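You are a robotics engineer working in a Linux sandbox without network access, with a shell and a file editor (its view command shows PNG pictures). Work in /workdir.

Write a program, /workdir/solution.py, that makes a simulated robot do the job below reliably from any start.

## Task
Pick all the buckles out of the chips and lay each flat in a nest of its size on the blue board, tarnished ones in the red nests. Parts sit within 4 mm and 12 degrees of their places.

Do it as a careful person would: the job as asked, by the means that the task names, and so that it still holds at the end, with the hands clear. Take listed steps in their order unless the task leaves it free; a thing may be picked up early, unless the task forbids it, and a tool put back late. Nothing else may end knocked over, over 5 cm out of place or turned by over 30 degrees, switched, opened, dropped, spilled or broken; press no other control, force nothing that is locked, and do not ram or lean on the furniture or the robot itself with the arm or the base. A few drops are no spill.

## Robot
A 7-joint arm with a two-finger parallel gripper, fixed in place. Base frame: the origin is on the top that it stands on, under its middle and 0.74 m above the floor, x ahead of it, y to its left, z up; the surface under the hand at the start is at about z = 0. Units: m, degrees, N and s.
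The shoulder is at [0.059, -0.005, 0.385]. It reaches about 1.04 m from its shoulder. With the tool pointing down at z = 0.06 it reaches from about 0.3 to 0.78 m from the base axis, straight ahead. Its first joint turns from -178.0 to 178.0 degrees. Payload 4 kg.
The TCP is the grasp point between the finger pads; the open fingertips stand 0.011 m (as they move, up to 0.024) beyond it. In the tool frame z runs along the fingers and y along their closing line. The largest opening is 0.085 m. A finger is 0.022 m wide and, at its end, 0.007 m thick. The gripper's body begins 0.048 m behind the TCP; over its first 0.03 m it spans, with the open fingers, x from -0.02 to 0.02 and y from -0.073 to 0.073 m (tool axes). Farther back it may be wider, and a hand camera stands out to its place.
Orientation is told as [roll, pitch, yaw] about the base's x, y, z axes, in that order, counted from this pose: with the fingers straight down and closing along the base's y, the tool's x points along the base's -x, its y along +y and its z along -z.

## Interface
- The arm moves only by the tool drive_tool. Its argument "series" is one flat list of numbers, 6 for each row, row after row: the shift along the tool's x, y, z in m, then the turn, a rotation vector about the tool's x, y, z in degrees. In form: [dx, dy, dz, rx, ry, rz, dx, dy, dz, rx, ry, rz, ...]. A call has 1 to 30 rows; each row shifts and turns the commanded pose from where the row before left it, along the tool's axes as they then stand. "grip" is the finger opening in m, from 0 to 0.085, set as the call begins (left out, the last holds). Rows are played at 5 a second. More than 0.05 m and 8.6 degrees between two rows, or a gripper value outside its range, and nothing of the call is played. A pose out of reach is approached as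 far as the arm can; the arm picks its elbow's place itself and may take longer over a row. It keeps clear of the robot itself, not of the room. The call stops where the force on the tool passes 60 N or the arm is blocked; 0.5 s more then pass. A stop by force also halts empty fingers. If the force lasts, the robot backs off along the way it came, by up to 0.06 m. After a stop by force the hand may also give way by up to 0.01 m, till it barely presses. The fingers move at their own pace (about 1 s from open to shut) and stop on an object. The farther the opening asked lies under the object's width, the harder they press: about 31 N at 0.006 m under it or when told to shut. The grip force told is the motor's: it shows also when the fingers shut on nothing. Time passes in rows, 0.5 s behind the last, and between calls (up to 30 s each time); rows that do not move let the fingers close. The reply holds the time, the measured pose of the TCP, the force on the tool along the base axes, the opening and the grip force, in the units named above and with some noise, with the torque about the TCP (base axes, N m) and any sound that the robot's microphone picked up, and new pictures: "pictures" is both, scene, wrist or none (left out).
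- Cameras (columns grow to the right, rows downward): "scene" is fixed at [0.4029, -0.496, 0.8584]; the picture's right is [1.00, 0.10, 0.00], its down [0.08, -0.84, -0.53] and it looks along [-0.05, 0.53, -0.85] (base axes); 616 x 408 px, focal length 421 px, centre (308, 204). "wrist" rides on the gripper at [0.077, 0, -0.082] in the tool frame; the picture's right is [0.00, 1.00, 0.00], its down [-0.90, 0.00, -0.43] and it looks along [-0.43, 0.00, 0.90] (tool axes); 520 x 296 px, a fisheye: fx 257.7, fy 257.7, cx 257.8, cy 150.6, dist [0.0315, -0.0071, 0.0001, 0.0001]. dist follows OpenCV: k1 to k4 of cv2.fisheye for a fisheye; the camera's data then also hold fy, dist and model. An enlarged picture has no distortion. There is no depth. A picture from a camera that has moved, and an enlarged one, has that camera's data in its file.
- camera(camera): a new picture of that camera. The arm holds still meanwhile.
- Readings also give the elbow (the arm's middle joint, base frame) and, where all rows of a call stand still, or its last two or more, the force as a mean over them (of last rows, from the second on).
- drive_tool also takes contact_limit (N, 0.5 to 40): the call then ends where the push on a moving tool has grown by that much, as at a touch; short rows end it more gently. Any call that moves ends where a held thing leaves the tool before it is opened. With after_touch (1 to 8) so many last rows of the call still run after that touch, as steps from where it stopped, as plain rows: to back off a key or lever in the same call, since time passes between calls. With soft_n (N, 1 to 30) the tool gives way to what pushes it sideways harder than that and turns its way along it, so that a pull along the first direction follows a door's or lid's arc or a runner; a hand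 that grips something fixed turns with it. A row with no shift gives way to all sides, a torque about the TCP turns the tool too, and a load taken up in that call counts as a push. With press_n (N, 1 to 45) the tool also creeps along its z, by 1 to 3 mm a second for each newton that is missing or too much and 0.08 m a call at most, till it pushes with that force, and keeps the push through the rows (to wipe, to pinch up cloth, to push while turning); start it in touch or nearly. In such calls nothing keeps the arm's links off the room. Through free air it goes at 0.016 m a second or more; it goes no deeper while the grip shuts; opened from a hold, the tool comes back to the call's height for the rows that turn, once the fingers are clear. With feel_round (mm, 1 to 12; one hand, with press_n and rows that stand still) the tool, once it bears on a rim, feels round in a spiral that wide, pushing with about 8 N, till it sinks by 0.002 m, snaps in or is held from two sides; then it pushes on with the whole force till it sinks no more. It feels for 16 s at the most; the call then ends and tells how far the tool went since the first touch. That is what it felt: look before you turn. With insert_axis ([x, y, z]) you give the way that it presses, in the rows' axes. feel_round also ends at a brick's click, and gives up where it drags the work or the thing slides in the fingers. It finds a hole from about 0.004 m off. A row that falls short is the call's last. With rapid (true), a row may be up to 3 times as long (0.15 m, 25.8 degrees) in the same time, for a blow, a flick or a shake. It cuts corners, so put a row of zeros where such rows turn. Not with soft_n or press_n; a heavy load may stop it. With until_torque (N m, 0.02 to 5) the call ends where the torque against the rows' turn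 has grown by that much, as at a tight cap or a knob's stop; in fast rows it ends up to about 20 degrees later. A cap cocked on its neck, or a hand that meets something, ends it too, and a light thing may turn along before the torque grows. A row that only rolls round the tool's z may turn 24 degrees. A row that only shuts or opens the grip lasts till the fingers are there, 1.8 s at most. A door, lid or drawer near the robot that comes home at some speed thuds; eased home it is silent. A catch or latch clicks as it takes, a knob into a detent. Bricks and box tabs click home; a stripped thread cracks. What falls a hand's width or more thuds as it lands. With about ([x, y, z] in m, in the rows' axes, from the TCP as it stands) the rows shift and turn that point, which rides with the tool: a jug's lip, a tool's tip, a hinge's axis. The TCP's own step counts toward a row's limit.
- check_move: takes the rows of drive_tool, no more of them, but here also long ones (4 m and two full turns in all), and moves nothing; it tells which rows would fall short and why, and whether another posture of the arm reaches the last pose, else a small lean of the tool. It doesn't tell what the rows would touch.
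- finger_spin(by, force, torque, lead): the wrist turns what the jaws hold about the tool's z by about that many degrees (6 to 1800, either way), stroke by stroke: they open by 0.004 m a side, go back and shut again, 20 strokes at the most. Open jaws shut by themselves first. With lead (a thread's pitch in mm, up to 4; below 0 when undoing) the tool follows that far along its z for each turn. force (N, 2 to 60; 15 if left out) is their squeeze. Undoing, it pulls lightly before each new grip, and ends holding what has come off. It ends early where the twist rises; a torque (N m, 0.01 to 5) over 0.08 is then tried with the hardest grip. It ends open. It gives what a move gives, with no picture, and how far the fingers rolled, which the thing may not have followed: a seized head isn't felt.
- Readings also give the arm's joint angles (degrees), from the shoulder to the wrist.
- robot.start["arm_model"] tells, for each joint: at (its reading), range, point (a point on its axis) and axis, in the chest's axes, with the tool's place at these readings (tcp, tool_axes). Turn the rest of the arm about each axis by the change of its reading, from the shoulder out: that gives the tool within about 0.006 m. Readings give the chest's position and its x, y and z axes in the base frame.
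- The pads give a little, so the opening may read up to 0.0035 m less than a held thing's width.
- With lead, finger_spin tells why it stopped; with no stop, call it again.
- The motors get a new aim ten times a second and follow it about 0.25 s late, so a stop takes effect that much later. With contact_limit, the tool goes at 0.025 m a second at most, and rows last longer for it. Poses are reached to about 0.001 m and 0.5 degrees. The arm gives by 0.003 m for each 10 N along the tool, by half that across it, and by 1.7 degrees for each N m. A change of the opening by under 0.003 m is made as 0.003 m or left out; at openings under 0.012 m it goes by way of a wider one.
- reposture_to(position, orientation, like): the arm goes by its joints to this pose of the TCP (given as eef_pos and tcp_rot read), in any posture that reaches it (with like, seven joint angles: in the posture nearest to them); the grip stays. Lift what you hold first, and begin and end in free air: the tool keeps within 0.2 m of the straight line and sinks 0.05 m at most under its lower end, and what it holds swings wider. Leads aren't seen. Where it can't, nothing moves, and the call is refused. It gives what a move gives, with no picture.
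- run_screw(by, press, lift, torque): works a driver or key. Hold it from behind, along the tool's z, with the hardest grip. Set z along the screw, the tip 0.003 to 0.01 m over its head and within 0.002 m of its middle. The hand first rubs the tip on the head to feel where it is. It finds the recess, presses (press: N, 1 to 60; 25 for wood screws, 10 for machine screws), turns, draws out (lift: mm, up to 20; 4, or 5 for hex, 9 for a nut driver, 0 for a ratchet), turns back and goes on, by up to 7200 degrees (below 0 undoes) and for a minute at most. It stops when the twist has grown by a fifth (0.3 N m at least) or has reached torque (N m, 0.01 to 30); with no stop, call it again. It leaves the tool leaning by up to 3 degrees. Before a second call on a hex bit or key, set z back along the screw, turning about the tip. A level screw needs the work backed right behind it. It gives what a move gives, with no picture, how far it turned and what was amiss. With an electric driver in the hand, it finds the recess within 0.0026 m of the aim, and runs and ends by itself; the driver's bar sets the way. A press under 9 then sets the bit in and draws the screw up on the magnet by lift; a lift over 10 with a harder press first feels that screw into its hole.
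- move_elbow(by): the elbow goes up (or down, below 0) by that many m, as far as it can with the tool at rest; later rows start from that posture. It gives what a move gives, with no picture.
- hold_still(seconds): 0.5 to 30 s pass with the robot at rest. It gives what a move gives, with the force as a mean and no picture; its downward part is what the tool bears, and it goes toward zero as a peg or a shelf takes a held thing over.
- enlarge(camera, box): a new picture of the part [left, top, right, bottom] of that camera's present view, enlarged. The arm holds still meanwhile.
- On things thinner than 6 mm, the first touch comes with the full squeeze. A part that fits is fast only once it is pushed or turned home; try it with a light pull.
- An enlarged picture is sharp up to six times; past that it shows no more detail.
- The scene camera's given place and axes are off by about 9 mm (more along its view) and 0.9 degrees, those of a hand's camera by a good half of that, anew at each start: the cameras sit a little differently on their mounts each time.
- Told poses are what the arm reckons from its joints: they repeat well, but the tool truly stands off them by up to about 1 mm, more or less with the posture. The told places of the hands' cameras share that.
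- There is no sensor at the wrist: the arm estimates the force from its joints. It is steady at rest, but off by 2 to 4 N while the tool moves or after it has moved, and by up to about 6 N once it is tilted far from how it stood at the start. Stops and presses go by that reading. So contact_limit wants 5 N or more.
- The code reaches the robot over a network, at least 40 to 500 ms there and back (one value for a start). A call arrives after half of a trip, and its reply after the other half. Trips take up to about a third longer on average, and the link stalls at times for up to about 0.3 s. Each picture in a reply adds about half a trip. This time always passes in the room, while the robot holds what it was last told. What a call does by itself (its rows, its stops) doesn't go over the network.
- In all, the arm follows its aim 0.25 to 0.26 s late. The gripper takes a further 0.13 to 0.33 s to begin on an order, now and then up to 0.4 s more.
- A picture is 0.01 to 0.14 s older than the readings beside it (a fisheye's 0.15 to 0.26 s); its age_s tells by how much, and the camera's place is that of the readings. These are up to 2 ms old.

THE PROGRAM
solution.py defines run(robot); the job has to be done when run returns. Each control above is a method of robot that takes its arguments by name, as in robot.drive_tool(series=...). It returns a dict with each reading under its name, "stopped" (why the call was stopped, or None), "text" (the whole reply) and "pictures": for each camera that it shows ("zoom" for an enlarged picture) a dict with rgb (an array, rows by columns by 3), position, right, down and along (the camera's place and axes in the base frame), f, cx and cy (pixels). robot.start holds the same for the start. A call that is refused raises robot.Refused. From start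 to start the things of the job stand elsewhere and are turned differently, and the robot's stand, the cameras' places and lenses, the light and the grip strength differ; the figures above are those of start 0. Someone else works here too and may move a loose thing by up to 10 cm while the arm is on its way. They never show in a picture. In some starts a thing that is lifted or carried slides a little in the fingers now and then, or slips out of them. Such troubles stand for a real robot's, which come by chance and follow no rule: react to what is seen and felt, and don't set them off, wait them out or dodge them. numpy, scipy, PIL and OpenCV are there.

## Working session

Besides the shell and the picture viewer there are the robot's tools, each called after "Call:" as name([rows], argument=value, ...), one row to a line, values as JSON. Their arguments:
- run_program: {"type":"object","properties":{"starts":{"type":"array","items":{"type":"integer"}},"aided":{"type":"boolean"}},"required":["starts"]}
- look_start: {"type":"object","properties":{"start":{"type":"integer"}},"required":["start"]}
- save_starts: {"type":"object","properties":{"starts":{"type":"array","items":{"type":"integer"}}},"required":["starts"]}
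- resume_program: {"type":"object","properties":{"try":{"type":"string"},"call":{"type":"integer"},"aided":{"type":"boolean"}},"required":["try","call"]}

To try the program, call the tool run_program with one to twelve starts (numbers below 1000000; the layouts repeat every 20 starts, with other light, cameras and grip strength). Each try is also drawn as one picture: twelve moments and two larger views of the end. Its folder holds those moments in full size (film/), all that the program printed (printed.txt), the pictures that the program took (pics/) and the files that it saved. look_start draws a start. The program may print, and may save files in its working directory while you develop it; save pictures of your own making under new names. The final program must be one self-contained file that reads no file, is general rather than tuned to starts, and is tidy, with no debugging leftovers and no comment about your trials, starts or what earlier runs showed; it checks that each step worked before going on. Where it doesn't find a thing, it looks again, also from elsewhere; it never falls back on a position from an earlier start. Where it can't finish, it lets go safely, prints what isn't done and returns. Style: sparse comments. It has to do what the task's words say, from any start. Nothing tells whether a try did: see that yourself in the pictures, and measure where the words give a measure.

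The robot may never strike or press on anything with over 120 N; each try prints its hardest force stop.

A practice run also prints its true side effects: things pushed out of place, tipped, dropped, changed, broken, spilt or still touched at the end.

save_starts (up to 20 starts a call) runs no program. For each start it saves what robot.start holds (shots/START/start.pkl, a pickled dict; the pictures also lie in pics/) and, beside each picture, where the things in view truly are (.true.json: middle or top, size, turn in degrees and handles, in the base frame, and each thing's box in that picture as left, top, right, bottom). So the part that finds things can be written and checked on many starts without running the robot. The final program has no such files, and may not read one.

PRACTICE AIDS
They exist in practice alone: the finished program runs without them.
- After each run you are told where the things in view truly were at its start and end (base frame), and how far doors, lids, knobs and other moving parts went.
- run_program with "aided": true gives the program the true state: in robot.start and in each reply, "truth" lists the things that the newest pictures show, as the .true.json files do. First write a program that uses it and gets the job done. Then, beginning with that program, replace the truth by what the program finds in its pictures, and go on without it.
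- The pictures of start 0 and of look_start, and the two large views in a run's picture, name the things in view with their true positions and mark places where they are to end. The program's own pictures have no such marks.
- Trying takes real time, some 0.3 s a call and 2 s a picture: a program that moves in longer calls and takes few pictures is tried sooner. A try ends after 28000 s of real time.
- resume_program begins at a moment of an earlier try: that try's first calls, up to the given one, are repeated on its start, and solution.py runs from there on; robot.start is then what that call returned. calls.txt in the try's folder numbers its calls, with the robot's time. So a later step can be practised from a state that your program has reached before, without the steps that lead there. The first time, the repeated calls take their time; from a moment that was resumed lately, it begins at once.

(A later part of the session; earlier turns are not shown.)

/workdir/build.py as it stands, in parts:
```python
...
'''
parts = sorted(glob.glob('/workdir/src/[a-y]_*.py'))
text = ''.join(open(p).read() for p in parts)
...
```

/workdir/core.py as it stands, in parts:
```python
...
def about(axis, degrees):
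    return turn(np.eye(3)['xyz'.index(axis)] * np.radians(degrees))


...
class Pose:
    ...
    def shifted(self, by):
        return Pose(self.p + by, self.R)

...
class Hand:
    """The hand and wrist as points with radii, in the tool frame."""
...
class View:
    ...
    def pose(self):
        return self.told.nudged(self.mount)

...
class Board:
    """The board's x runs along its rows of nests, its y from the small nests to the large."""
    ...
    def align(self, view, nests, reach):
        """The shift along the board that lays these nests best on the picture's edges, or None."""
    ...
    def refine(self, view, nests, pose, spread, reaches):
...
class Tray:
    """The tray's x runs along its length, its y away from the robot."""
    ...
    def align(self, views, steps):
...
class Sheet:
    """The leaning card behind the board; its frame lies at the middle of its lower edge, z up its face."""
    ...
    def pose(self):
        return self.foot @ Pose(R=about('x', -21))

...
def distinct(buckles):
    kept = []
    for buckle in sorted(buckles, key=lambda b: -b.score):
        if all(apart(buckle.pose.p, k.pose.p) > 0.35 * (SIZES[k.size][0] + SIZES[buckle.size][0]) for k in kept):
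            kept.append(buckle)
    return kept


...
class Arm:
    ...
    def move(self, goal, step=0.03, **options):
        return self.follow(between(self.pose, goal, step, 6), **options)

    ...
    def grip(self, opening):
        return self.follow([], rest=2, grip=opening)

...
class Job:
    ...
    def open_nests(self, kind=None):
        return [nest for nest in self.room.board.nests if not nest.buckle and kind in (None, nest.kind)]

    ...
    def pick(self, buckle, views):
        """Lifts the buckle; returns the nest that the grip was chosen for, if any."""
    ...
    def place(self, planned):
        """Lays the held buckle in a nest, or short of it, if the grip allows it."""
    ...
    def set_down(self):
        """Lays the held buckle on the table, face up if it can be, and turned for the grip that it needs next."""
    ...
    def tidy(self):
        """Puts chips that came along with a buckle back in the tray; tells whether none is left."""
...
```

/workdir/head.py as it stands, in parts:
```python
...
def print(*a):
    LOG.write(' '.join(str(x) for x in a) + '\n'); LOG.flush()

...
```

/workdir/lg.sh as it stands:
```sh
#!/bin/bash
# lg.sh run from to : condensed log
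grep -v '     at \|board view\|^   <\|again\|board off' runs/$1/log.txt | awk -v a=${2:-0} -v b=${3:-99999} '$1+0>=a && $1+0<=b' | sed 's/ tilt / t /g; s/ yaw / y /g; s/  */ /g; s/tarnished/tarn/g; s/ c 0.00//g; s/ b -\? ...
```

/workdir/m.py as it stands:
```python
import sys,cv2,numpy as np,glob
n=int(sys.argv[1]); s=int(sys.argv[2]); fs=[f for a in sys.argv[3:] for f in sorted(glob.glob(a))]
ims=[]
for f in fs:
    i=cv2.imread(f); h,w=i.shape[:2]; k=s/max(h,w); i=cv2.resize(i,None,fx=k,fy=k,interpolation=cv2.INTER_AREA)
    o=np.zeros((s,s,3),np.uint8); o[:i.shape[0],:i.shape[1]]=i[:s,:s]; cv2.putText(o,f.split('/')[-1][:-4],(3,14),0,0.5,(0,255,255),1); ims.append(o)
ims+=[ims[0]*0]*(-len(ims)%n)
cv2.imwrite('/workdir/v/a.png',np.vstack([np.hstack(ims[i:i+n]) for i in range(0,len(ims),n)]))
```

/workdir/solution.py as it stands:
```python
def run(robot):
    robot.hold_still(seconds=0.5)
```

```bash
cd /workdir && for r in 011_start24 011_start28; do grep -h "board off" runs/$r/log.txt | awk '{$1="";$2="";$3=""; printf "%s", $0}'; echo; grep -h "in nest" runs/$r/log.txt | sed 's/.*in nest//; s/tilt.*//' | cut -c1-70 | tr -s ' ' | head -30 | awk 'NR>0{printf "%s;", $0}'; echo; done
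```

```text
   [ 0.0002 -0.0005 0.0006]   [ 0.0004 -0.0005 0.0008]   [ 0.0001 -0.0003 0.0007]   [-0.0003 -0.0005 0.0003]   [ 0.0004 -0.0005 0.0005]   [ 0.0002 -0.0002 0.0006]   [-0. 0.0001 0.0006]   [-0.0001 -0. 0.0002]   [ 0.0003 -0.0003 0.0004]   [ 0.0005 -0.0003 0.0004]   [0.0001 0.0001 0.0004]   [ 0.0006 -0.0007 0.0004]   [ 0.0002 -0.0004 0.0004]   [ 0.0002 -0.0003 0.0004]   [ 0.0002 -0.0005 0.0005]   [ 0. -0. 0.]
 [-0.3 -0.6 1.6] 0.2 0.2 | TRUE [-0. -2. 1.7] yaw 0 ; [-0.4 -0.5 1.6] -0.4 0.0 | TRUE [-0.8 -1.2 1.7] yaw 0 ; [0.5 0. 1.8] 0.2 0.6 | TRUE [ 0.5 -1.1 1.7] yaw 0 ; [-0.6 -0.7 1.7] 0.1 0.1 | TRUE [-1. -1.1 1.7] yaw 0 ; [-0.2 0.1 1.7] -0.4 0.4 | TRUE [ 0. -1. 2.2] yaw 0 ; [-0.2 0.3 1.5] -1.1 0.8 | TRUE [-0.7 -0.2 2.2] yaw -1 ; [-0.1 0.2 1.7] 1.2 0.5 | TRUE [-0.8 -0.1 2.2] yaw 1 ; [ 0.3 -0.6 1.4] 0.2 0.2 | TRUE [-0.2 -0.7 2.2] yaw 0 ; [ 0.2 -0.7 1.2] 0.1 1.7 | TRUE [ 0.2 -1.2 1.7] yaw 0 ; [0.4 0.4 1.3] 0.2 0.9 | TRUE [ 0.8 -0.1 1.7] yaw 0 ; [-0.1 -0.4 1.2] 0.6 1.5 | TRUE [ 0. -0.7 1.7] yaw 1 ; [-0.6 8.1 5.8] 0.1 14.2 | TRUE [-0.6 8.1 5.7] yaw 0 ; [-0.6 -0.7 1.8] 0.1 0.9 | TRUE [-0.6 -1.8 1.7] yaw 0 ; [0.1 0.7 1.4] 0.2 0.3 | TRUE [-0. 0.8 1.7] yaw 0 ; [-0.1 0.7 1.5] 0.4 0.2 | TRUE [-0.8 0.1 1.7] yaw 0 ; [-1.8 -0.2 2.5] 0.2 1.8 | TRUE [ 0. -1. 1.7] yaw 0 ; [-2.9 -0.2 2.3] 0.1 1.8 | TRUE [ 0. -1. 1.7] yaw 0 ; [-2.8 -0.2 2.1] 0.0 0.6 | TRUE [ 0. -1. 1.7] yaw 0 ; [-1.8 -0.2 2.1] 0.1 1.2 | TRUE [ 0. -1. 1.7] yaw 0 ;
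   [0.0001 0.0002 0.0005]   [-0. -0. 0.0003]   [-0.0005 0.0004 0.0005]   [-0.0002 0.0005 0.0002]   [0.0002 0.0006 0.0001]   [-0.0002 0.0006 0.0003]   [-0.0006 0.0004 0.0002]   [-0.0006 0.0004 0.0001]   [-0. 0. 0.]
 [ 0.1 -0.5 1.4] -0.4 0.9 | TRUE [ 0.1 -0.7 1.7] yaw -1 ; [-0.5 0.1 1.4] 0.0 1.0 | TRUE [-0.6 -0.1 1.7] yaw -0 ; [ 0. -0.1 1.4] 0.0 1.1 | TRUE [-0.7 -0.1 1.7] yaw -0 ; [-0.2 -0.6 1.4] -0.0 0.9 | TRUE [-0.8 -0.2 1.7] yaw -0 ; [-0.3 0. 1.7] -1.1 1.0 | TRUE [-0.6 1.1 2.2] yaw -1 ; [0.5 0.4 1.5] 0.1 1.0 | TRUE [-0. 0.3 2.2] yaw -0 ; [ 0.1 -0.7 1.4] -0.0 1.3 | TRUE [-0.8 -0.5 2.2] yaw -0 ; [0.1 0.3 1.4] -0.6 1.1 | TRUE [-0.9 0.8 2.2] yaw -1 ;
```

```bash
cd /workdir && cat > sub.py <<'E'
def sub(f,a,b,n=1):
    f='/workdir/src/'+{'a':'a_geometry','b':'b_robot','c':'c_view','d':'d_kit','e':'e_buckle','f':'f_arm','g':'g_grip','h':'h_job'}[f]+'.py'
    s=open(f).read(); assert a in s,(f,a); open(f,'w').write(s.replace(a,b,n))
E
python3 - <<'E'
from sub import sub
sub('d','''        shift = self.align(view, nests, 3 * MM)
        if shift is None:
            return self.pose
        return self.refine(view, nests, self.pose @ Pose(shift), [MM, MM, 0.4 * MM, 1e-4, 1e-4, 0.004],
                           np.array([0.8, 0.6, 0.5]) * MM)
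''','''        return self.refine(view, nests, self.pose, [0.7 * MM, 0.7 * MM, 0.4 * MM, 1e-4, 1e-4, 0.002],
                           np.array([0.8, 0.6, 0.5]) * MM)
''')
sub('e','''        self.undisturbed = True
''','')
sub('h','''        self.loose = distinct(self.loose + found)
''','''        for buckle in found:
            buckle.clean = self.steps == 0
        self.loose = distinct(self.loose + found)
''')
sub('h','''        if in_tray:
            arm.held.clean = (buckle.undisturbed and buckle.covered < 0.02
                              and tool(Hand.at(grip.width).soles)[:, 2].min() > CHIP_TOP - 0.5 * MM)
''','''        if in_tray and (buckle.misses or buckle.covered > 0.03
                        or tool(Hand.at(grip.width).soles)[:, 2].min() < CHIP_TOP - 0.5 * MM):
            arm.held.clean = False
''')
sub('h','held.undisturbed = False','held.clean = False')
sub('h',"-1.5 * MM, 1.5 * MM) * (1, 1, 0)","-MM, MM)")
sub('g','lowest - WALL_TOP - 0.5 * MM','lowest - WALL_TOP - 0.8 * MM')
sub('h','''        if self.open_nests(buckle.kind):
            nest = self.pick(buckle, views)
            if not (self.arm.held.clean and buckle.face_up and self.place(nest)):
                self.set_down()
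''','''        if not self.open_nests(buckle.kind):
            buckle.tries += 4
            return
        nest = self.pick(buckle, views)
        if not (self.arm.held.clean and buckle.face_up and self.place(nest)):
            self.set_down()
''')
E
cat > x_tidy.py <<'E'

def run(robot):
    job = Job(robot)
    arm = job.arm
    if 'wrist' not in robot.start['pictures'] or True:
        robot.start['pictures'].update(robot.camera(camera='wrist')['pictures'])
        arm.reply = robot.hold_still(seconds=0.5)
    room = job.room
    room.board = Board(Pose((0.1777, 0.2692, 0), about('z', -45.05)))
    room.tray = Tray(room.board.pose @ Pose((0.372, 0.004, 0))); room.sheet = Sheet(room.board)
    arm.mount[:] = MOUNT
    arm.grip(0.034)
    arm.move(arm.pose.shifted(0.012 * UP), 0.004)
    arm.move(arm.pose.shifted(0.06 * UP))
    print(job.tidy())
E
grep -h "calibrated\|board at" runs/011_start24/log.txt | cut -c1-100
```

```text
  40 calibrated [ -0.63  -1.91 -13.2 ] [-0.03 -0.16  0.18] miss [0.89, 0.69, 0.8, 0.26]
  41 calibrated [ -0.63  -1.9  -13.19] [-0.03 -0.16  0.18] miss [0.89, 0.69, 0.81, 0.26]
  41 board at [0.1777 0.2696 0.    ] -45.07
```

```bash
cd /workdir && sed -i "s/robot.start\['pictures'\].update/robot.start.setdefault('pictures', {}).update/; s/MOUNT/np.r_[np.array([-0.63,-1.9,-13.19])*MM, np.radians([-0.03,-0.16,0.18])]/" x_tidy.py && python3 build.py x_tidy.py && sed -n 466,469p runs/011_start24/calls.txt
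```

```text
466 652.0 s enlarge
467 653.3 s drive_tool
468 654.2 s drive_tool
469 655.2 s drive_tool
```

Call:
resume_program(try="011_start24", call=468)

```text
start 24: the program ran to its end; ended at 695 s after 30 calls; force stops 0; side effects: none; picture: runs/013_start24/film.png
truly, at the start (base frame, m): small buckle middle [0.476, 0.111, 0.017], turned -168.0 degrees; small buckle middle [0.414, 0.164, 0.017], turned -101.0 degrees; tarnished buckle middle [0.526, 0.057, 0.013], turned -48.0 degrees; tarnished buckle middle [0.332, 0.071, 0.017], turned -161.0 degrees; small buckle middle [0.593, -0.005, 0.017], turned -91.0 degrees; small buckle middle [0.466, -0.052, 0.012], turned 109.0 degrees; small buckle middle [0.498, -0.011, 0.013], turned 62.0 degrees; small buckle middle [0.363, 0.113, 0.012], turned 31.0 degrees; medium buckle middle [0.339, -0.027, 0.022], turned 137.0 degrees; medium buckle middle [0.468, -0.143, 0.022], turned -96.0 degrees; medium buckle middle [0.432, 0.059, 0.022], turned -68.0 degrees; medium buckle middle [0.284, 0.032, 0.022], turned -159.0 degrees; large buckle middle [0.507, -0.103, 0.023], turned 36.0 degrees; large buckle middle [0.393, 0.015, 0.023], turned 34.0 degrees; large buckle middle [0.559, -0.061, 0.023], turned 49.0 degrees; large buckle middle [0.41, -0.089, 0.023], turned 33.0 degrees
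truly, at the end (base frame, m): small buckle middle [0.122, 0.265, 0.02], turned -44.0 degrees; small buckle middle [0.034, 0.279, 0.02], turned -45.0 degrees; tarnished buckle middle [0.526, 0.058, 0.013], turned -49.0 degrees; tarnished buckle middle [0.331, 0.07, 0.017], turned -160.0 degrees; small buckle middle [0.072, 0.316, 0.02], turned -45.0 degrees; small buckle middle [0.467, -0.056, 0.011], turned 112.0 degrees; small buckle middle [0.173, 0.214, 0.02], turned -44.0 degrees; small buckle middle [0.084, 0.228, 0.02], turned -45.0 degrees; medium buckle middle [0.214, 0.256, 0.021], turned -44.0 degrees; medium buckle middle [0.112, 0.357, 0.021], turned -45.0 degrees; medium buckle middle [0.163, 0.307, 0.021], turned -46.0 degrees; medium buckle middle [0.265, 0.204, 0.021], turned -45.0 degrees; large buckle middle [0.264, 0.304, 0.021], turned -45.0 degrees; large buckle middle [0.314, 0.254, 0.021], turned -45.0 degrees; large buckle middle [0.212, 0.356, 0.021], turned -45.0 degrees; large buckle middle [0.161, 0.406, 0.021], turned -45.0 degrees
True
```

```bash
cd /workdir && python3 build.py dev && python3 -m pyflakes solution.py 2>/dev/null | head; python3 -c "import ast;ast.parse(open('solution.py').read())"
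```

```text
(no output)
```

Call:
run_program(starts=[20,23,29,36], aided=true)

```text
start 20: the program ran to its end; ended at 4228 s after 7700 calls; force stops 4, the hardest at 63 N; side effects: none; picture: runs/014_start20/film.png
truly, at the start (base frame, m): small buckle middle [0.479, 0.031, 0.017], turned -170.0 degrees; small buckle middle [0.417, 0.096, 0.017], turned -101.0 degrees; tarnished buckle middle [0.534, -0.007, 0.013], turned -21.0 degrees; tarnished buckle middle [0.347, -0.006, 0.012], turned -168.0 degrees; small buckle middle [0.593, -0.076, 0.017], turned -91.0 degrees; small buckle middle [0.464, -0.12, 0.013], turned 125.0 degrees; small buckle middle [0.492, -0.062, 0.017], turned 69.0 degrees; small buckle middle [0.384, 0.044, 0.016], turned 47.0 degrees; medium buckle middle [0.339, -0.098, 0.022], turned 137.0 degrees; medium buckle middle [0.465, -0.212, 0.022], turned -99.0 degrees; medium buckle middle [0.432, -0.012, 0.022], turned -68.0 degrees; medium buckle middle [0.284, -0.039, 0.022], turned -159.0 degrees; large buckle middle [0.506, -0.175, 0.023], turned 33.0 degrees; large buckle middle [0.393, -0.056, 0.023], turned 34.0 degrees; large buckle middle [0.559, -0.132, 0.023], turned 49.0 degrees; large buckle middle [0.41, -0.16, 0.023], turned 32.0 degrees
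truly, at the end (base frame, m): small buckle middle [0.452, 0.022, 0.012], turned 135.0 degrees; small buckle middle [0.454, 0.101, 0.013], turned 50.0 degrees; tarnished buckle middle [0.299, -0.044, 0.014], turned -56.0 degrees; tarnished buckle middle [0.368, -0.062, 0.01], turned 39.0 degrees; small buckle middle [0.346, -0.297, 0.002], turned 120.0 degrees; small buckle middle [0.366, -0.374, 0.002], turned 106.0 degrees; small buckle middle [0.174, 0.144, 0.02], turned -45.0 degrees; small buckle middle [0.313, -0.237, 0.002], turned 123.0 degrees; medium buckle middle [0.4, -0.07, 0.021], turned -128.0 degrees; medium buckle middle [0.435, -0.143, 0.012], turned -145.0 degrees; medium buckle middle [0.163, 0.236, 0.021], turned -45.0 degrees; medium buckle middle [0.214, 0.185, 0.021], turned -45.0 degrees; large buckle middle [0.43, -0.143, 0.016], turned 82.0 degrees; large buckle middle [0.162, 0.336, 0.021], turned -45.0 degrees; large buckle middle [0.535, 0.004, 0.017], turned 45.0 degrees; large buckle middle [0.369, -0.147, 0.014], turned 45.0 degrees
Not done: no buckle is seated in these nests: small, small, tarnished, tarnished, small, small, small, medium, large, large, large
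Not done: chips may still lie on the table.

start 23: the program ran to its end; ended at 2751 s after 1680 calls; force stops 0; side effects: none; picture: runs/014_start23/film.png
truly, at the start (base frame, m): small buckle middle [0.419, 0.37, 0.014], turned -133.0 degrees; small buckle middle [0.327, 0.363, 0.017], turned -56.0 degrees; tarnished buckle middle [0.498, 0.367, 0.017], turned 27.0 degrees; tarnished buckle middle [0.311, 0.234, 0.014], turned -107.0 degrees; small buckle middle [0.568, 0.363, 0.017], turned -49.0 degrees; small buckle middle [0.492, 0.237, 0.017], turned 157.0 degrees; small buckle middle [0.492, 0.308, 0.017], turned 117.0 degrees; small buckle middle [0.332, 0.304, 0.017], turned 81.0 degrees; medium buckle middle [0.409, 0.17, 0.022], turned -178.0 degrees; medium buckle middle [0.579, 0.183, 0.022], turned -56.0 degrees; medium buckle middle [0.414, 0.297, 0.022], turned -23.0 degrees; medium buckle middle [0.329, 0.176, 0.022], turned -109.0 degrees; large buckle middle [0.583, 0.239, 0.023], turned 76.0 degrees; large buckle middle [0.418, 0.239, 0.023], turned 79.0 degrees; large buckle middle [0.589, 0.302, 0.023], turned 94.0 degrees; large buckle middle [0.503, 0.177, 0.023], turned 77.0 degrees
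truly, at the end (base frame, m): small buckle middle [0.485, -0.002, 0.002], turned 150.0 degrees; small buckle middle [0.193, 0.224, 0.02], turned 0.0 degrees; tarnished buckle middle [0.194, 0.172, 0.02], turned 0.0 degrees; tarnished buckle middle [0.12, 0.171, 0.02], turned 0.0 degrees; small buckle middle [0.121, 0.224, 0.02], turned 0.0 degrees; small buckle middle [0.049, 0.224, 0.02], turned -1.0 degrees; small buckle middle [0.555, -0.002, 0.002], turned 45.0 degrees; medium buckle middle [0.049, 0.282, 0.021], turned 0.0 degrees; medium buckle middle [0.121, 0.282, 0.021], turned 1.0 degrees; medium buckle middle [0.061, 0.363, 0.027], turned 174.0 degrees; large buckle middle [0.049, 0.352, 0.021], turned 0.0 degrees; large buckle middle [0.193, 0.352, 0.021], turned 1.0 degrees; large buckle middle [-0.023, 0.352, 0.021], turned 0.0 degrees; large buckle middle [0.121, 0.352, 0.021], turned 0.0 degrees; leaflet middle [0.258, 0.527, 0.133], turned 0.0 degrees
Not done: no buckle is seated in these nests: small, small, medium

start 29: the program ran to its end; ended at 5932 s after 8588 calls; force stops 2, the hardest at 60 N; side effects: none; picture: runs/014_start29/film.png
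truly, at the start (base frame, m): small buckle middle [0.477, 0.04, 0.017], turned -172.0 degrees; small buckle middle [0.415, 0.091, 0.017], turned -99.0 degrees; tarnished buckle middle [0.538, -0.009, 0.015], turned -20.0 degrees; tarnished buckle middle [0.336, 0.009, 0.017], turned -163.0 degrees; small buckle middle [0.593, -0.076, 0.017], turned -91.0 degrees; small buckle middle [0.445, -0.11, 0.017], turned 112.0 degrees; small buckle middle [0.507, -0.067, 0.016], turned 70.0 degrees; small buckle middle [0.37, 0.064, 0.016], turned 44.0 degrees; medium buckle middle [0.339, -0.098, 0.022], turned 137.0 degrees; medium buckle middle [0.468, -0.209, 0.022], turned -101.0 degrees; medium buckle middle [0.432, -0.012, 0.022], turned -68.0 degrees; medium buckle middle [0.284, -0.039, 0.022], turned -159.0 degrees; large buckle middle [0.51, -0.173, 0.023], turned 31.0 degrees; large buckle middle [0.393, -0.056, 0.023], turned 34.0 degrees; large buckle middle [0.559, -0.132, 0.023], turned 49.0 degrees; large buckle middle [0.41, -0.16, 0.023], turned 33.0 degrees
truly, at the end (base frame, m): small buckle middle [0.455, 0.024, 0.009], turned 74.0 degrees; small buckle middle [0.416, -0.048, 0.015], turned 40.0 degrees; tarnished buckle middle [0.477, -0.193, 0.011], turned 28.0 degrees; tarnished buckle middle [0.382, -0.008, 0.008], turned -7.0 degrees; small buckle middle [0.564, -0.104, 0.012], turned 33.0 degrees; small buckle middle [0.246, -0.199, 0.002], turned 165.0 degrees; small buckle middle [0.42, -0.136, 0.006], turned 51.0 degrees; small buckle middle [0.173, 0.143, 0.02], turned -45.0 degrees; medium buckle middle [0.366, -0.375, 0.003], turned -30.0 degrees; medium buckle middle [0.415, -0.322, 0.003], turned 122.0 degrees; medium buckle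 middle [0.267, -0.276, 0.003], turned -75.0 degrees; medium buckle middle [0.333, -0.052, 0.011], turned -132.0 degrees; large buckle middle [0.315, 0.183, 0.021], turned -45.0 degrees; large buckle middle [0.523, -0.136, 0.011], turned 30.0 degrees; large buckle middle [0.162, 0.337, 0.021], turned -45.0 degrees; large buckle middle [0.486, -0.096, 0.013], turned 35.0 degrees
Not done: no buckle is seated in these nests: small, small, tarnished, tarnished, small, small, small, medium, medium, medium, medium, large, large

start 36: the program ran to its end; ended at 2000 s after 1459 calls; force stops 0; side effects: none; picture: runs/014_start36/film.png
truly, at the start (base frame, m): small buckle middle [0.409, 0.362, 0.017], turned -125.0 degrees; small buckle middle [0.327, 0.358, 0.017], turned -54.0 degrees; tarnished buckle middle [0.498, 0.36, 0.017], turned 22.0 degrees; tarnished buckle middle [0.315, 0.234, 0.016], turned -99.0 degrees; small buckle middle [0.571, 0.365, 0.017], turned -51.0 degrees; small buckle middle [0.492, 0.237, 0.017], turned 157.0 degrees; small buckle middle [0.517, 0.295, 0.012], turned 124.0 degrees; small buckle middle [0.309, 0.302, 0.015], turned 97.0 degrees; medium buckle middle [0.409, 0.17, 0.022], turned -178.0 degrees; medium buckle middle [0.587, 0.182, 0.022], turned -52.0 degrees; medium buckle middle [0.414, 0.297, 0.022], turned -23.0 degrees; medium buckle middle [0.328, 0.173, 0.022], turned -114.0 degrees; large buckle middle [0.588, 0.238, 0.023], turned 80.0 degrees; large buckle middle [0.418, 0.239, 0.023], turned 79.0 degrees; large buckle middle [0.589, 0.302, 0.023], turned 94.0 degrees; large buckle middle [0.503, 0.177, 0.023], turned 77.0 degrees
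truly, at the end (base frame, m): small buckle middle [0.121, 0.224, 0.02], turned 0.0 degrees; small buckle middle [0.194, 0.224, 0.02], turned 0.0 degrees; tarnished buckle middle [0.193, 0.173, 0.02], turned 0.0 degrees; tarnished buckle middle [0.121, 0.172, 0.02], turned 0.0 degrees; small buckle middle [0.049, 0.224, 0.02], turned 0.0 degrees; small buckle middle [0.414, -0.005, 0.002], turned 165.0 degrees; small buckle middle [0.624, -0.005, 0.002], turned 45.0 degrees; medium buckle middle [-0.023, 0.281, 0.021], turned 0.0 degrees; medium buckle middle [0.049, 0.282, 0.021], turned 1.0 degrees; medium buckle middle [0.193, 0.282, 0.021], turned 0.0 degrees; medium buckle middle [0.122, 0.282, 0.021], turned 0.0 degrees; large buckle middle [0.049, 0.352, 0.021], turned 0.0 degrees; large buckle middle [0.121, 0.352, 0.021], turned 0.0 degrees; large buckle middle [-0.023, 0.352, 0.021], turned 0.0 degrees; large buckle middle [0.193, 0.352, 0.021], turned 0.0 degrees; leaflet middle [0.26, 0.534, 0.133], turned 0.0 degrees
Not done: no buckle is seated in these nests: small, small
```

```bash
cd /workdir; for s in 20 29 23 36; do echo == $s; grep SETBACK runs/014_start$s/log.txt | cut -c6-90 | sed 's/[0-9.]\+/N/g' | sort | uniq -c | sort -rn | head -6; done; W=170 ./lg.sh 014_start20 0 420 | head -60
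```

```text
== 20
     70 SETBACK the fingers missed
     47 SETBACK no place to lay it down
     45 SETBACK no place to look from
      9 SETBACK no grip in reach
      4 SETBACK again stopped in row N: the held thing left the tool; the commanded pose is n
      3 SETBACK stopped in row N: the held thing left the tool; the commanded pose is now the
== 29
     63 SETBACK the fingers missed
     57 SETBACK no place to look from
     53 SETBACK no place to lay it down
     11 SETBACK no grip in reach
      1 SETBACK the buckle has moved
      1 SETBACK stopped in row N: the held thing left the tool; the commanded pose is now the
== 23
     42 SETBACK no place to look from
      4 SETBACK stopped in row N: the held thing left the tool; the commanded pose is now the
      3 SETBACK stopped in row N: the held thing left the tool; the commanded pose is now th
      1 SETBACK no grip in reach
== 36
      3 SETBACK the fingers missed
      1 SETBACK the buckle has moved
      1 SETBACK stopped in row N: the held thing left the tool; the commanded pose is now th
 0 tray 0.77 [ 0.454 -0.038 0. ] 144
 12 tray 0.78 [ 0.406 -0.006 0. ] 45
 13 board 0.83 [0.185 0.205 0. ] -48
 32 calibrated [1.76 0.1 7.52] [-0.01 0.5 -0.38] miss [0.36, 0.24, 0.52, 0.23]
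 33 calibrated [1.76 0.1 7.52] [-0.01 0.5 -0.38] miss [0.36, 0.24, 0.52, 0.23]
 33 board at [0.1771 0.1993 0. ] -45.15
 47 sheet [0.09 0.158 0. ] 2.9
 47 tray aligned [ 0.4173 -0.0217 0. ] -136.4
 81 survey 13 
 81 HANDLE <small [593.7 -76.4 14.2] y -91.5 t 3.5 s 0.84> open 16
 85 seen <small [593.4 -75.6 17.5] y -91.1 t 2.1 s 0.80> | true smal [593. -76. 17.] y -91.0 t 0
 88 examined <small [593.4 -75.6 17.4] y -91.2 t 0.7 s 0.80> up 0.8 down 0.64 chips 2 clean False
 90 grip <grip h 270 lean 14 along -6.2 sink 2.0 bite 3.5 span 9.0> for None
 97 closed 28.1 of 28.0 high -0.0
 101 held <small [591.9 -75.2 50.9] y -91.4 t 3.5 s 0.66> was 0.0 change [-0.1 0.1 -2.3] [ 3.3 0. -0.3] | true smal [592. -75. 50.] y -91.0 t 3
 103 grips for small [-108. -94.] [(14.2, <grip h 141 lean 39 along 0.0 sink 2.0 bite 1.3 span 1.1>)]
 106 grips for small [-36. -94.] [(16.9, <grip h 39 lean 63 along 0.0 sink 2.0 bite 1.1 span 1.1>)]
 110 grips for small [-108. -42.] [(3.5, <grip h 90 lean 40 along 4.1 sink 2.0 bite 2.3 span 5.0>)]
 114 grips for small [-36. -42.] [(5.9, <grip h 39 lean 51 along 0.0 sink 2.0 bite 1.5 span 1.7>)]
 115 grips for small [ 36. -42.] [(1.9, <grip h 90 lean 35 along 0.0 sink 2.0 bite 2.5 span 5.0>)]
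 116 grips for small [108. -42.] [(1.9, <grip h 90 lean 35 along 0.0 sink 2.0 bite 2.5 span 5.0>)]
 136 check: row 9, 10, 11, 12 (row 9: joint 1 at its end (1 is at the shoulder); short by 0.022 m and 2.0 degrees; another posture of the arm reaches the last pose)
 136 check: row 9, 10, 11, 12 (row 9: joint 1 at its end (1 is at the shoulder); short by 0.025 m and 0.0 degrees; another posture of the arm reaches the last pose)
 137 check: row 12, 13, 14, 15 (row 12: joint 1 at its end (1 is at the shoulder); short by 0.025 m and 0.0 degrees; another posture of the arm reaches the last pose)
 137 check: row 13, 14, 15, 17 (row 13: joint 1 at its end (1 is at the shoulder); short by 0.034 m and 2.0 degrees; another posture of the arm reaches the last pose)
 138 check: row 10, 11, 12 (row 10: joint 1 at its end (1 is at the shoulder); short by 0.024 m and 4.0 degrees; another posture of the arm reaches the last pose)
 138 check: row 10, 11, 12 (row 10: joint 1 at its end (1 is at the shoulder); short by 0.032 m and 0.0 degrees; another posture of the arm reaches the last pose)
 138 check: row 15, 16, 17 (row 15: joint 1 at its end (1 is at the shoulder); short by 0.032 m and 0.0 degrees; another posture of the arm reaches the last pose)
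 139 check: row 15, 16, 17 (row 15: joint 1 at its end (1 is at the shoulder); short by 0.008 m and 0.0 degrees; another posture of the arm reaches the last pose)
 139 check: row 10, 11, 12, 13 (row 10: joint 1 at its end (1 is at the shoulder); short by 0.026 m and 6.0 degrees; another posture of the arm reaches the last pose)
 140 check: row 9, 10, 11, 12, 13 (row 9: joint 1 at its end (1 is at the shoulder); short by 0.004 m and 0.0 degrees; another posture of the arm reaches the last pose)
 140 check: row 15, 16, 17, 18, 19 (row 15: joint 1 at its end (1 is at the shoulder); short by 0.005 m and 0.0 degrees; another posture of the arm reaches the last pose)
 141 check: row 17, 18, 19, 21 (row 17: joint 1 at its end (1 is at the shoulder); short by 0.032 m and 2.0 degrees; another posture of the arm reaches the last pose)
 148 set down excess 0 flat lean 11
 155 HANDLE <small [ 296.2 -246.5 2. ] y 165.0 t 0.0 s 0.80> open 16
 159 seen <small [ 295.3 -246.2 1.5] y 165.6 t 2.3 s 0.91> | true smal [ 295. -247. 2.] y 165.0 t 0
 159 check: row 3, 4, 5 (row 3: joint 1 at its end (1 is at the shoulder); short by 0.007 m and 5.0 degrees; another posture of the arm reaches the last pose)
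 160 check: row 6, 7, 8 (row 6: joint 1 at its end (1 is at the shoulder); short by 0.015 m and 6.0 degrees; another posture of the arm reaches the last pose)
 160 check: row 3, 4, 5, 6, 7, 8 (row 3: joint 1 at its end (1 is at the shoulder); short by 0.006 m and 3.0 degrees; another posture of the arm reaches the last pose)
 160 check: row 6, 7, 8, 9, 10, 11 (row 6: joint 1 at its end (1 is at the shoulder); short by 0.001 m and 3.0 degrees; another posture of the arm reaches the last pose)
 160 check: row 3, 4 (row 3: joint 1 at its end (1 is at the shoulder); short by 0.004 m and 2.0 degrees; another posture of the arm reaches the last pose)
 161 check: row 6, 7 (row 6: joint 1 at its end (1 is at the shoulder); short by 0.011 m and 3.0 degrees; another posture of the arm reaches the last pose)
 161 check: row 4, 5, 6, 7 (row 4: joint 1 at its end (1 is at the shoulder); short by 0.018 m and 6.0 degrees; another posture of the arm reaches the last pose)
 161 check: row 7, 8, 9, 10 (row 7: joint 1 at its end (1 is at the shoulder); short by 0.0 m and 6.0 degrees; another posture of the arm reaches the last pose)
 161 check: row 3, 4 (row 3: joint 1 at its end (1 is at the shoulder); short by 0.004 m and 3.0 degrees; another posture of the arm reaches the last pose)
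 161 check: row 6, 7 (row 6: joint 1 at its end (1 is at the shoulder); short by 0.012 m and 4.0 degrees; another posture of the arm reaches the last pose)
 162 check: row 4, 5, 6, 7 (row 4: joint 1 at its end (1 is at the shoulder); short by 0.018 m and 7.0 degrees; another posture of the arm reaches the last pose)
 162 check: row 7, 8, 9, 10 (row 7: joint 1 at its end (1 is at the shoulder); short by 0.001 m and 7.0 degrees; another posture of the arm reaches the last pose)
 162 check: row 5, 6, 7, 8 (row 5: joint 1 at its end (1 is at the shoulder); short by 0.003 m and 3.0 degrees; another posture of the arm reaches the last pose)
 162 check: row 8, 9, 10, 11 (row 8: joint 1 at its end (1 is at the shoulder); short by 0.009 m and 5.0 degrees; another posture of the arm reaches the last pose)
 162 check: row 6, 7, 8, 9, 10, 11 (row 6: joint 1 at its end (1 is at the shoulder); short by 0.005 m and 4.0 degrees; another posture of the arm reaches the last pose)
 163 check: row 9, 10, 11, 12, 13, 14 (row 9: joint 1 at its end (1 is at the shoulder); short by 0.001 m and 6.0 degrees; another posture of the arm reaches the last pos
 163 check: row 3, 4, 5, 6, 7 (row 3: joint 1 at its end (1 is at the shoulder); short by 0.005 m and 5.0 degrees; another posture of the arm reaches the last pose)
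 163 check: row 6, 7, 8, 9, 10 (row 6: joint 1 at its end (1 is at the shoulder); short by 0.012 m and 7.0 degrees; another posture of the arm reaches the last pose)
 163 check: row 3, 4, 5, 6, 7, 8, 9, 10 (row 3: joint 1 at its end (1 is at the shoulder); short by 0.003 m and 2.0 degrees; another posture of the arm reaches the last p
 164 check: row 6, 7, 8, 9, 10, 11, 12, 13 (row 6: joint 1 at its end (1 is at the shoulder); short by 0.001 m and 3.0 degrees; another posture of the arm reaches the las
 164 check: row 4, 5, 6, 7 (row 4: joint 1 at its end (1 is at the shoulder); short by 0.01 m and 8.0 degrees; another posture of the arm reaches the last pose)
 164 check: row 6, 7, 8, 9, 10 (row 6: joint 1 at its end (1 is at the shoulder); short by 0.006 m and 3.0 degrees; another posture of the arm reaches the last pose)
 164 check: row 4, 5, 6, 7, 8, 9, 10 (row 4: joint 1 at its end (1 is at the shoulder); short by 0.007 m and 5.0 degrees; another posture of the arm reaches the last pose
 164 check: row 7, 8, 9, 10, 11, 12, 13 (row 7: joint 1 at its end (1 is at the shoulder); short by 0.001 m and 7.0 degrees; another posture of the arm reaches the last p
```

```bash
cd /workdir && sed -i "s/grep -v '     at /grep -v '    check:\\\\|     at /" lg.sh && grep '     at' runs/014_start20/log.txt | awk 'NR<=26 || NR%6==0' | head -40 | sed 's/  */ /g; s/ F .*//' | cut -c1-120; python3 m.py 3 520 $(ls runs/014_start20/pics/*wrist.png | head -4) runs/014_start20/pics/000_scene.png
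```

```text
 0 at [0.4931 0.0269 0.3404] [0.1, -0.2, -0.1] h 356 q [-39 39 -73 92 38 77 140]
 3 at [ 0.4424 -0.0548 0.3195] [-0.3, -0.2, -128.1] h 240 q [-39 21 -41 103 16 62 44]
 8 at [ 0.4426 -0.0533 0.3202] [-0.1, 0.5, 172.0] h 180 q [-29 18 -26 104 9 60 -9]
 11 at [ 0.4421 -0.0541 0.3201] [0.2, -0.1, 121.8] h 130 q [-22 17 -17 104 6 60 -56]
 16 at [0.2216 0.1732 0.166 ] [0.1, 0.7, 102.1] h 54 q [ 39 22 -11 142 15 17 -141]
 20 at [0.1698 0.2415 0.1574] [0.0, 15.4, 176.8] h 93 q [ 72 27 -14 142 64 24 -150]
 26 at [0.2412 0.2958 0.1579] [0.2, 15.5, 42.4] h 347 q [ 13 71 -80 108 59 80 108]
 27 at [0.2412 0.2959 0.1579] [0.1, 15.5, 42.3] h 347 q [ 14 71 -80 108 59 80 108]
 29 at [0.2784 0.1759 0.1664] [0.1, 0.4, -48.1] h 273 q [ -8 45 -68 134 64 47 25]
 37 at [0.2156 0.2376 0.3338] [0.1, -14.5, 44.8] h 344 q [ -11 44 -118 129 53 76 98]
 43 at [0.3267 0.1272 0.3336] [-10.6, 10.1, 178.9] h 161 q [ -82 13 -110 127 11 44 -34]
 46 at [0.3925 0.0609 0.3334] [-0.1, -14.5, 44.9] h 44 q [-110 -14 -95 120 -32 55 -104]
 50 at [0.5063 0.0474 0.2582] [0.1, 15.4, 133.8] h 118 q [-132 -32 -129 107 -19 42 -36]
 56 at [ 0.4249 -0.0302 0.2578] [0.1, 15.4, 133.8] h 128 q [-135 -22 -124 124 -15 32 -28]
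 60 at [ 0.3447 -0.1067 0.2582] [0.0, 15.3, 133.4] h 145 q [-141 -11 -116 135 -9 26 -16]
 66 at [ 0.2794 -0.0024 0.2572] [-0.4, 15.6, 103.7] h 82 q [-90 -29 -82 138 -22 42 -53]
 73 at [0.3371 0.0626 0.258 ] [0.1, 15.6, 133.4] h 104 q [-90 -29 -93 132 -26 39 -33]
 78 at [0.4183 0.1398 0.2577] [-0.1, 15.5, 133.8] h 100 q [-100 -39 -105 115 -33 49 -37]
 84 at [ 0.5561 -0.0396 0.064 ] [0.2, 15.4, 133.7] h 131 q [-156 -56 -142 107 -58 22 4]
 87 at [ 0.5799 -0.0752 0.0899] [0.1, -19.4, 178.8] h 186 q [-172 -69 -138 63 -34 79 29]
 90 at [ 0.5989 -0.0761 0.0756] [-0.1, 14.8, 179.0] h 188 q [-170 -55 -144 102 -72 32 71]
 92 at [ 0.5991 -0.0751 0.0523] [0.3, 15.2, 178.8] h 188 q [-168 -59 -143 102 -79 32 76]
 94 at [ 0.6006 -0.075 0.0403] [0.3, 15.2, 178.8] h 188 q [-165 -63 -137 102 -85 38 78]
 97 at [ 0.6006 -0.075 0.0404] [0.3, 15.2, 178.7] h 188 q [-165 -63 -137 102 -85 38 78]
 99 at [ 0.5993 -0.0754 0.0761] [0.2, 14.7, 178.8] h 188 q [-163 -60 -133 102 -78 41 73]
 148 at [ 0.2939 -0.256 0.0608] [-0.1, 11.3, 75.4] h 114 q [-175 -76 -106 130 -93 58 20]
 155 at [ 0.2935 -0.2546 0.0621] [-0.1, 11.3, 74.9] h 113 q [-174 -77 -104 130 -93 61 19]
 246 at [ 0.297 -0.2419 0.0376] [0.4, 14.8, 75.1] h 108 q [-166 -95 -94 131 -99 75 12]
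 261 at [ 0.3498 -0.2939 0.0607] [-0.9, 16.4, 29.1] h 63 q [-173 -92 -91 107 -80 79 -52]
 309 at [ 0.2704 -0.1752 0.2207] [0.1, 15.6, 43.7] h 67 q [-155 -75 -69 129 -57 82 -28]
 328 at [ 0.3926 -0.0539 0.0541] [-0.4, 0.2, 124.2] h 134 q [-144 -87 -95 127 -91 84 35]
 353 at [0.1624 0.3381 0.0966] [-1.1, -0.6, 44.6] h 330 q [-101 -40 -168 124 -22 17 176]
 367 at [0.1638 0.3379 0.0408] [-0.7, -0.5, 45.1] h 331 q [-108 -49 -176 125 -16 7 171]
 393 at [ 0.4092 -0.1593 0.0775] [-0.4, 0.1, 122.4] h 147 q [-166 -66 -113 118 -78 60 38]
 403 at [ 0.4084 -0.1599 0.042 ] [-0.8, -0.3, 122.0] h 147 q [-168 -70 -117 118 -83 58 41]
 452 at [ 0.3773 -0.1443 0.0735] [-2.9, 0.2, 126.5] h 153 q [-167 -65 -113 126 -83 60 53]
 461 at [ 0.3761 -0.1452 0.054 ] [-1.9, 0.2, 126.1] h 152 q [-167 -68 -115 126 -86 59 53]
 475 at [ 0.4321 -0.0111 0.0565] [1.1, 0.1, 21.9] h 24 q [-146 -66 -118 119 -80 56 -82]
 495 at [0.1628 0.2343 0.0995] [1.3, 0.3, 45.2] h -20 q [ -79 -51 -121 142 -83 44 -108]
 504 at [0.1636 0.2357 0.0491] [0.9, 0.1, 44.7] h -21 q [ -82 -61 -126 141 -98 47 -98]
```

View /workdir/v/a.png

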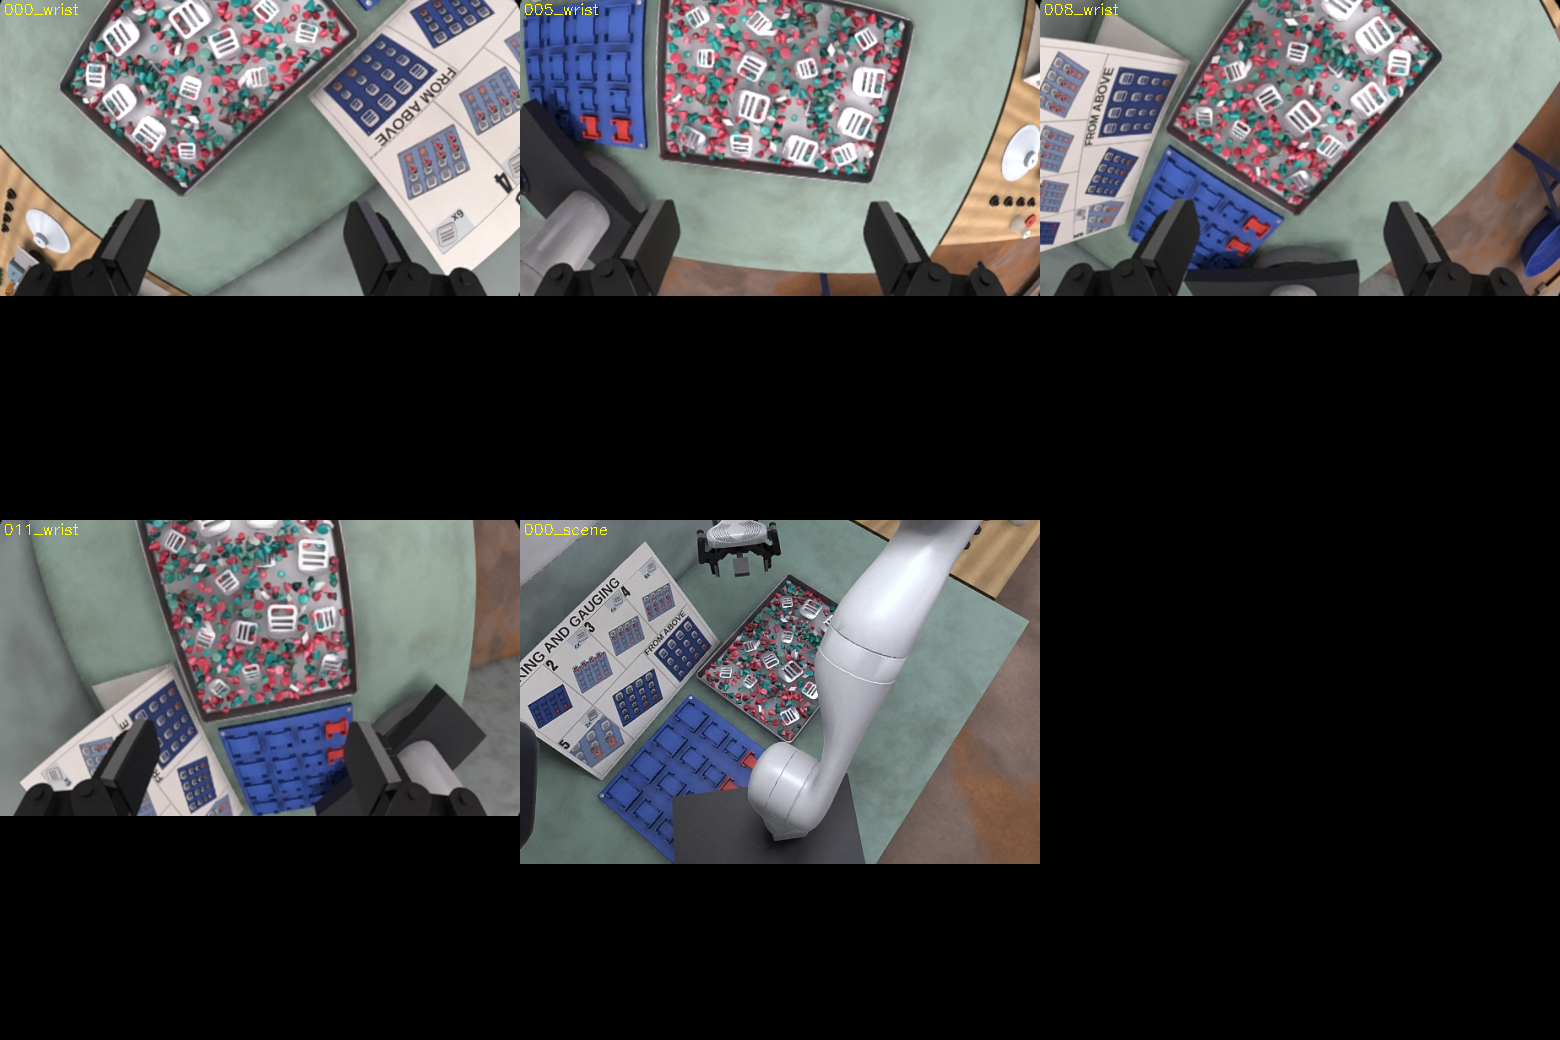

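```bash
cd /workdir && ls && wc -l src/*.py && cat build.py && cat lg.sh && cat sub.py
```

```text
ba0.py
build.py
cal.pkl
core.py
data.py
fitboard.py
fitbuckle.py
head.py
keep_011.py
lg.sh
lib.py
m.py
pics
runs
shots
solution.py
src
src_011
start0
sub.py
t1.py
t10.py
t11.py
t12.py
t13.py
t14.py
t15.py
t16.py
t17.py
t18.py
t19.py
t2.py
t20.py
t21.py
t22.py
t23.py
t24.py
t25.py
t3.py
t4.py
t5.py
t6.py
t7.py
t8.py
t9.py
truemount.pkl
v
why.py
x_chips.py
x_collect.py
x_tidy.py
  136 src/a_geometry.py
  104 src/b_robot.py
  177 src/c_view.py
  275 src/d_kit.py
  228 src/e_buckle.py
  185 src/f_arm.py
  169 src/g_grip.py
  523 src/h_job.py
 1797 total
import sys, glob, re
DEV = '''
import time as _time
_LOG = []
def note(*a):
    if not _LOG: _LOG.extend([open('log.txt', 'w'), _time.time()])
    _LOG[0].write('%4d ' % (_time.time() - _LOG[1]) + ' '.join(str(x) for x in a) + '\\n'); _LOG[0].flush()
def truth(job, point, nest=None):
    things = [k for k in job.arm.shot.get('truth') or [] if apart(k['centre'], point) < 0.03]
    if not things: return ''
    k = min(things, key=lambda k: np.linalg.norm(k['centre'] - point))
    if nest: return f"| TRUE {((job.room.board.pose @ nest.seat).local(k['centre']) / MM).round(1)} yaw {wrap(k['yaw'] - job.room.board.pose.yaw):.0f} tilt {k['tilt']} z {k['foot_top_z']}"
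    return f"| true {k['name'][:4]} {(np.array(k['centre']) / MM).round()} yaw {k['yaw']} tilt {k['tilt']}"
np.set_printoptions(suppress=True, linewidth=200, legacy='1.25')
'''
parts = sorted(glob.glob('/workdir/src/[a-y]_*.py'))
text = ''.join(open(p).read() for p in parts)
mode = sys.argv[1] if len(sys.argv) > 1 else 'dev'
if mode == 'final':
    open('/workdir/solution.py', 'w').write(''.join(l for l in text.splitlines(True) if '# DEV' not in l))
else:
    open('/workdir/core.py', 'w').write(text + '\n\ndef note(*a): print(*a)\nnp.set_printoptions(suppress=True, linewidth=200, legacy="1.25")\n')
    if mode != 'core':
        open('/workdir/solution.py', 'w').write(text + DEV + (open(mode).read() if mode != 'dev' else ''))
#!/bin/bash
# lg.sh run from to : condensed log
grep -v '    check:\|     at \|board view\|^   <\|again\|board off' runs/$1/log.txt | awk -v a=${2:-0} -v b=${3:-99999} '$1+0>=a && $1+0<=b' | sed 's/ tilt / t /g; s/ yaw / y /g; s/  */ /g; s/tarnished/tarn/g; s/ c 0.00//g; s/ b -\?0.0[0-2]//g' | cut -c1-${W:-150}
def sub(f,a,b,n=1):
    f='/workdir/src/'+{'a':'a_geometry','b':'b_robot','c':'c_view','d':'d_kit','e':'e_buckle','f':'f_arm','g':'g_grip','h':'h_job'}[f]+'.py'
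    s=open(f).read(); assert a in s,(f,a); open(f,'w').write(s.replace(a,b,n))
```

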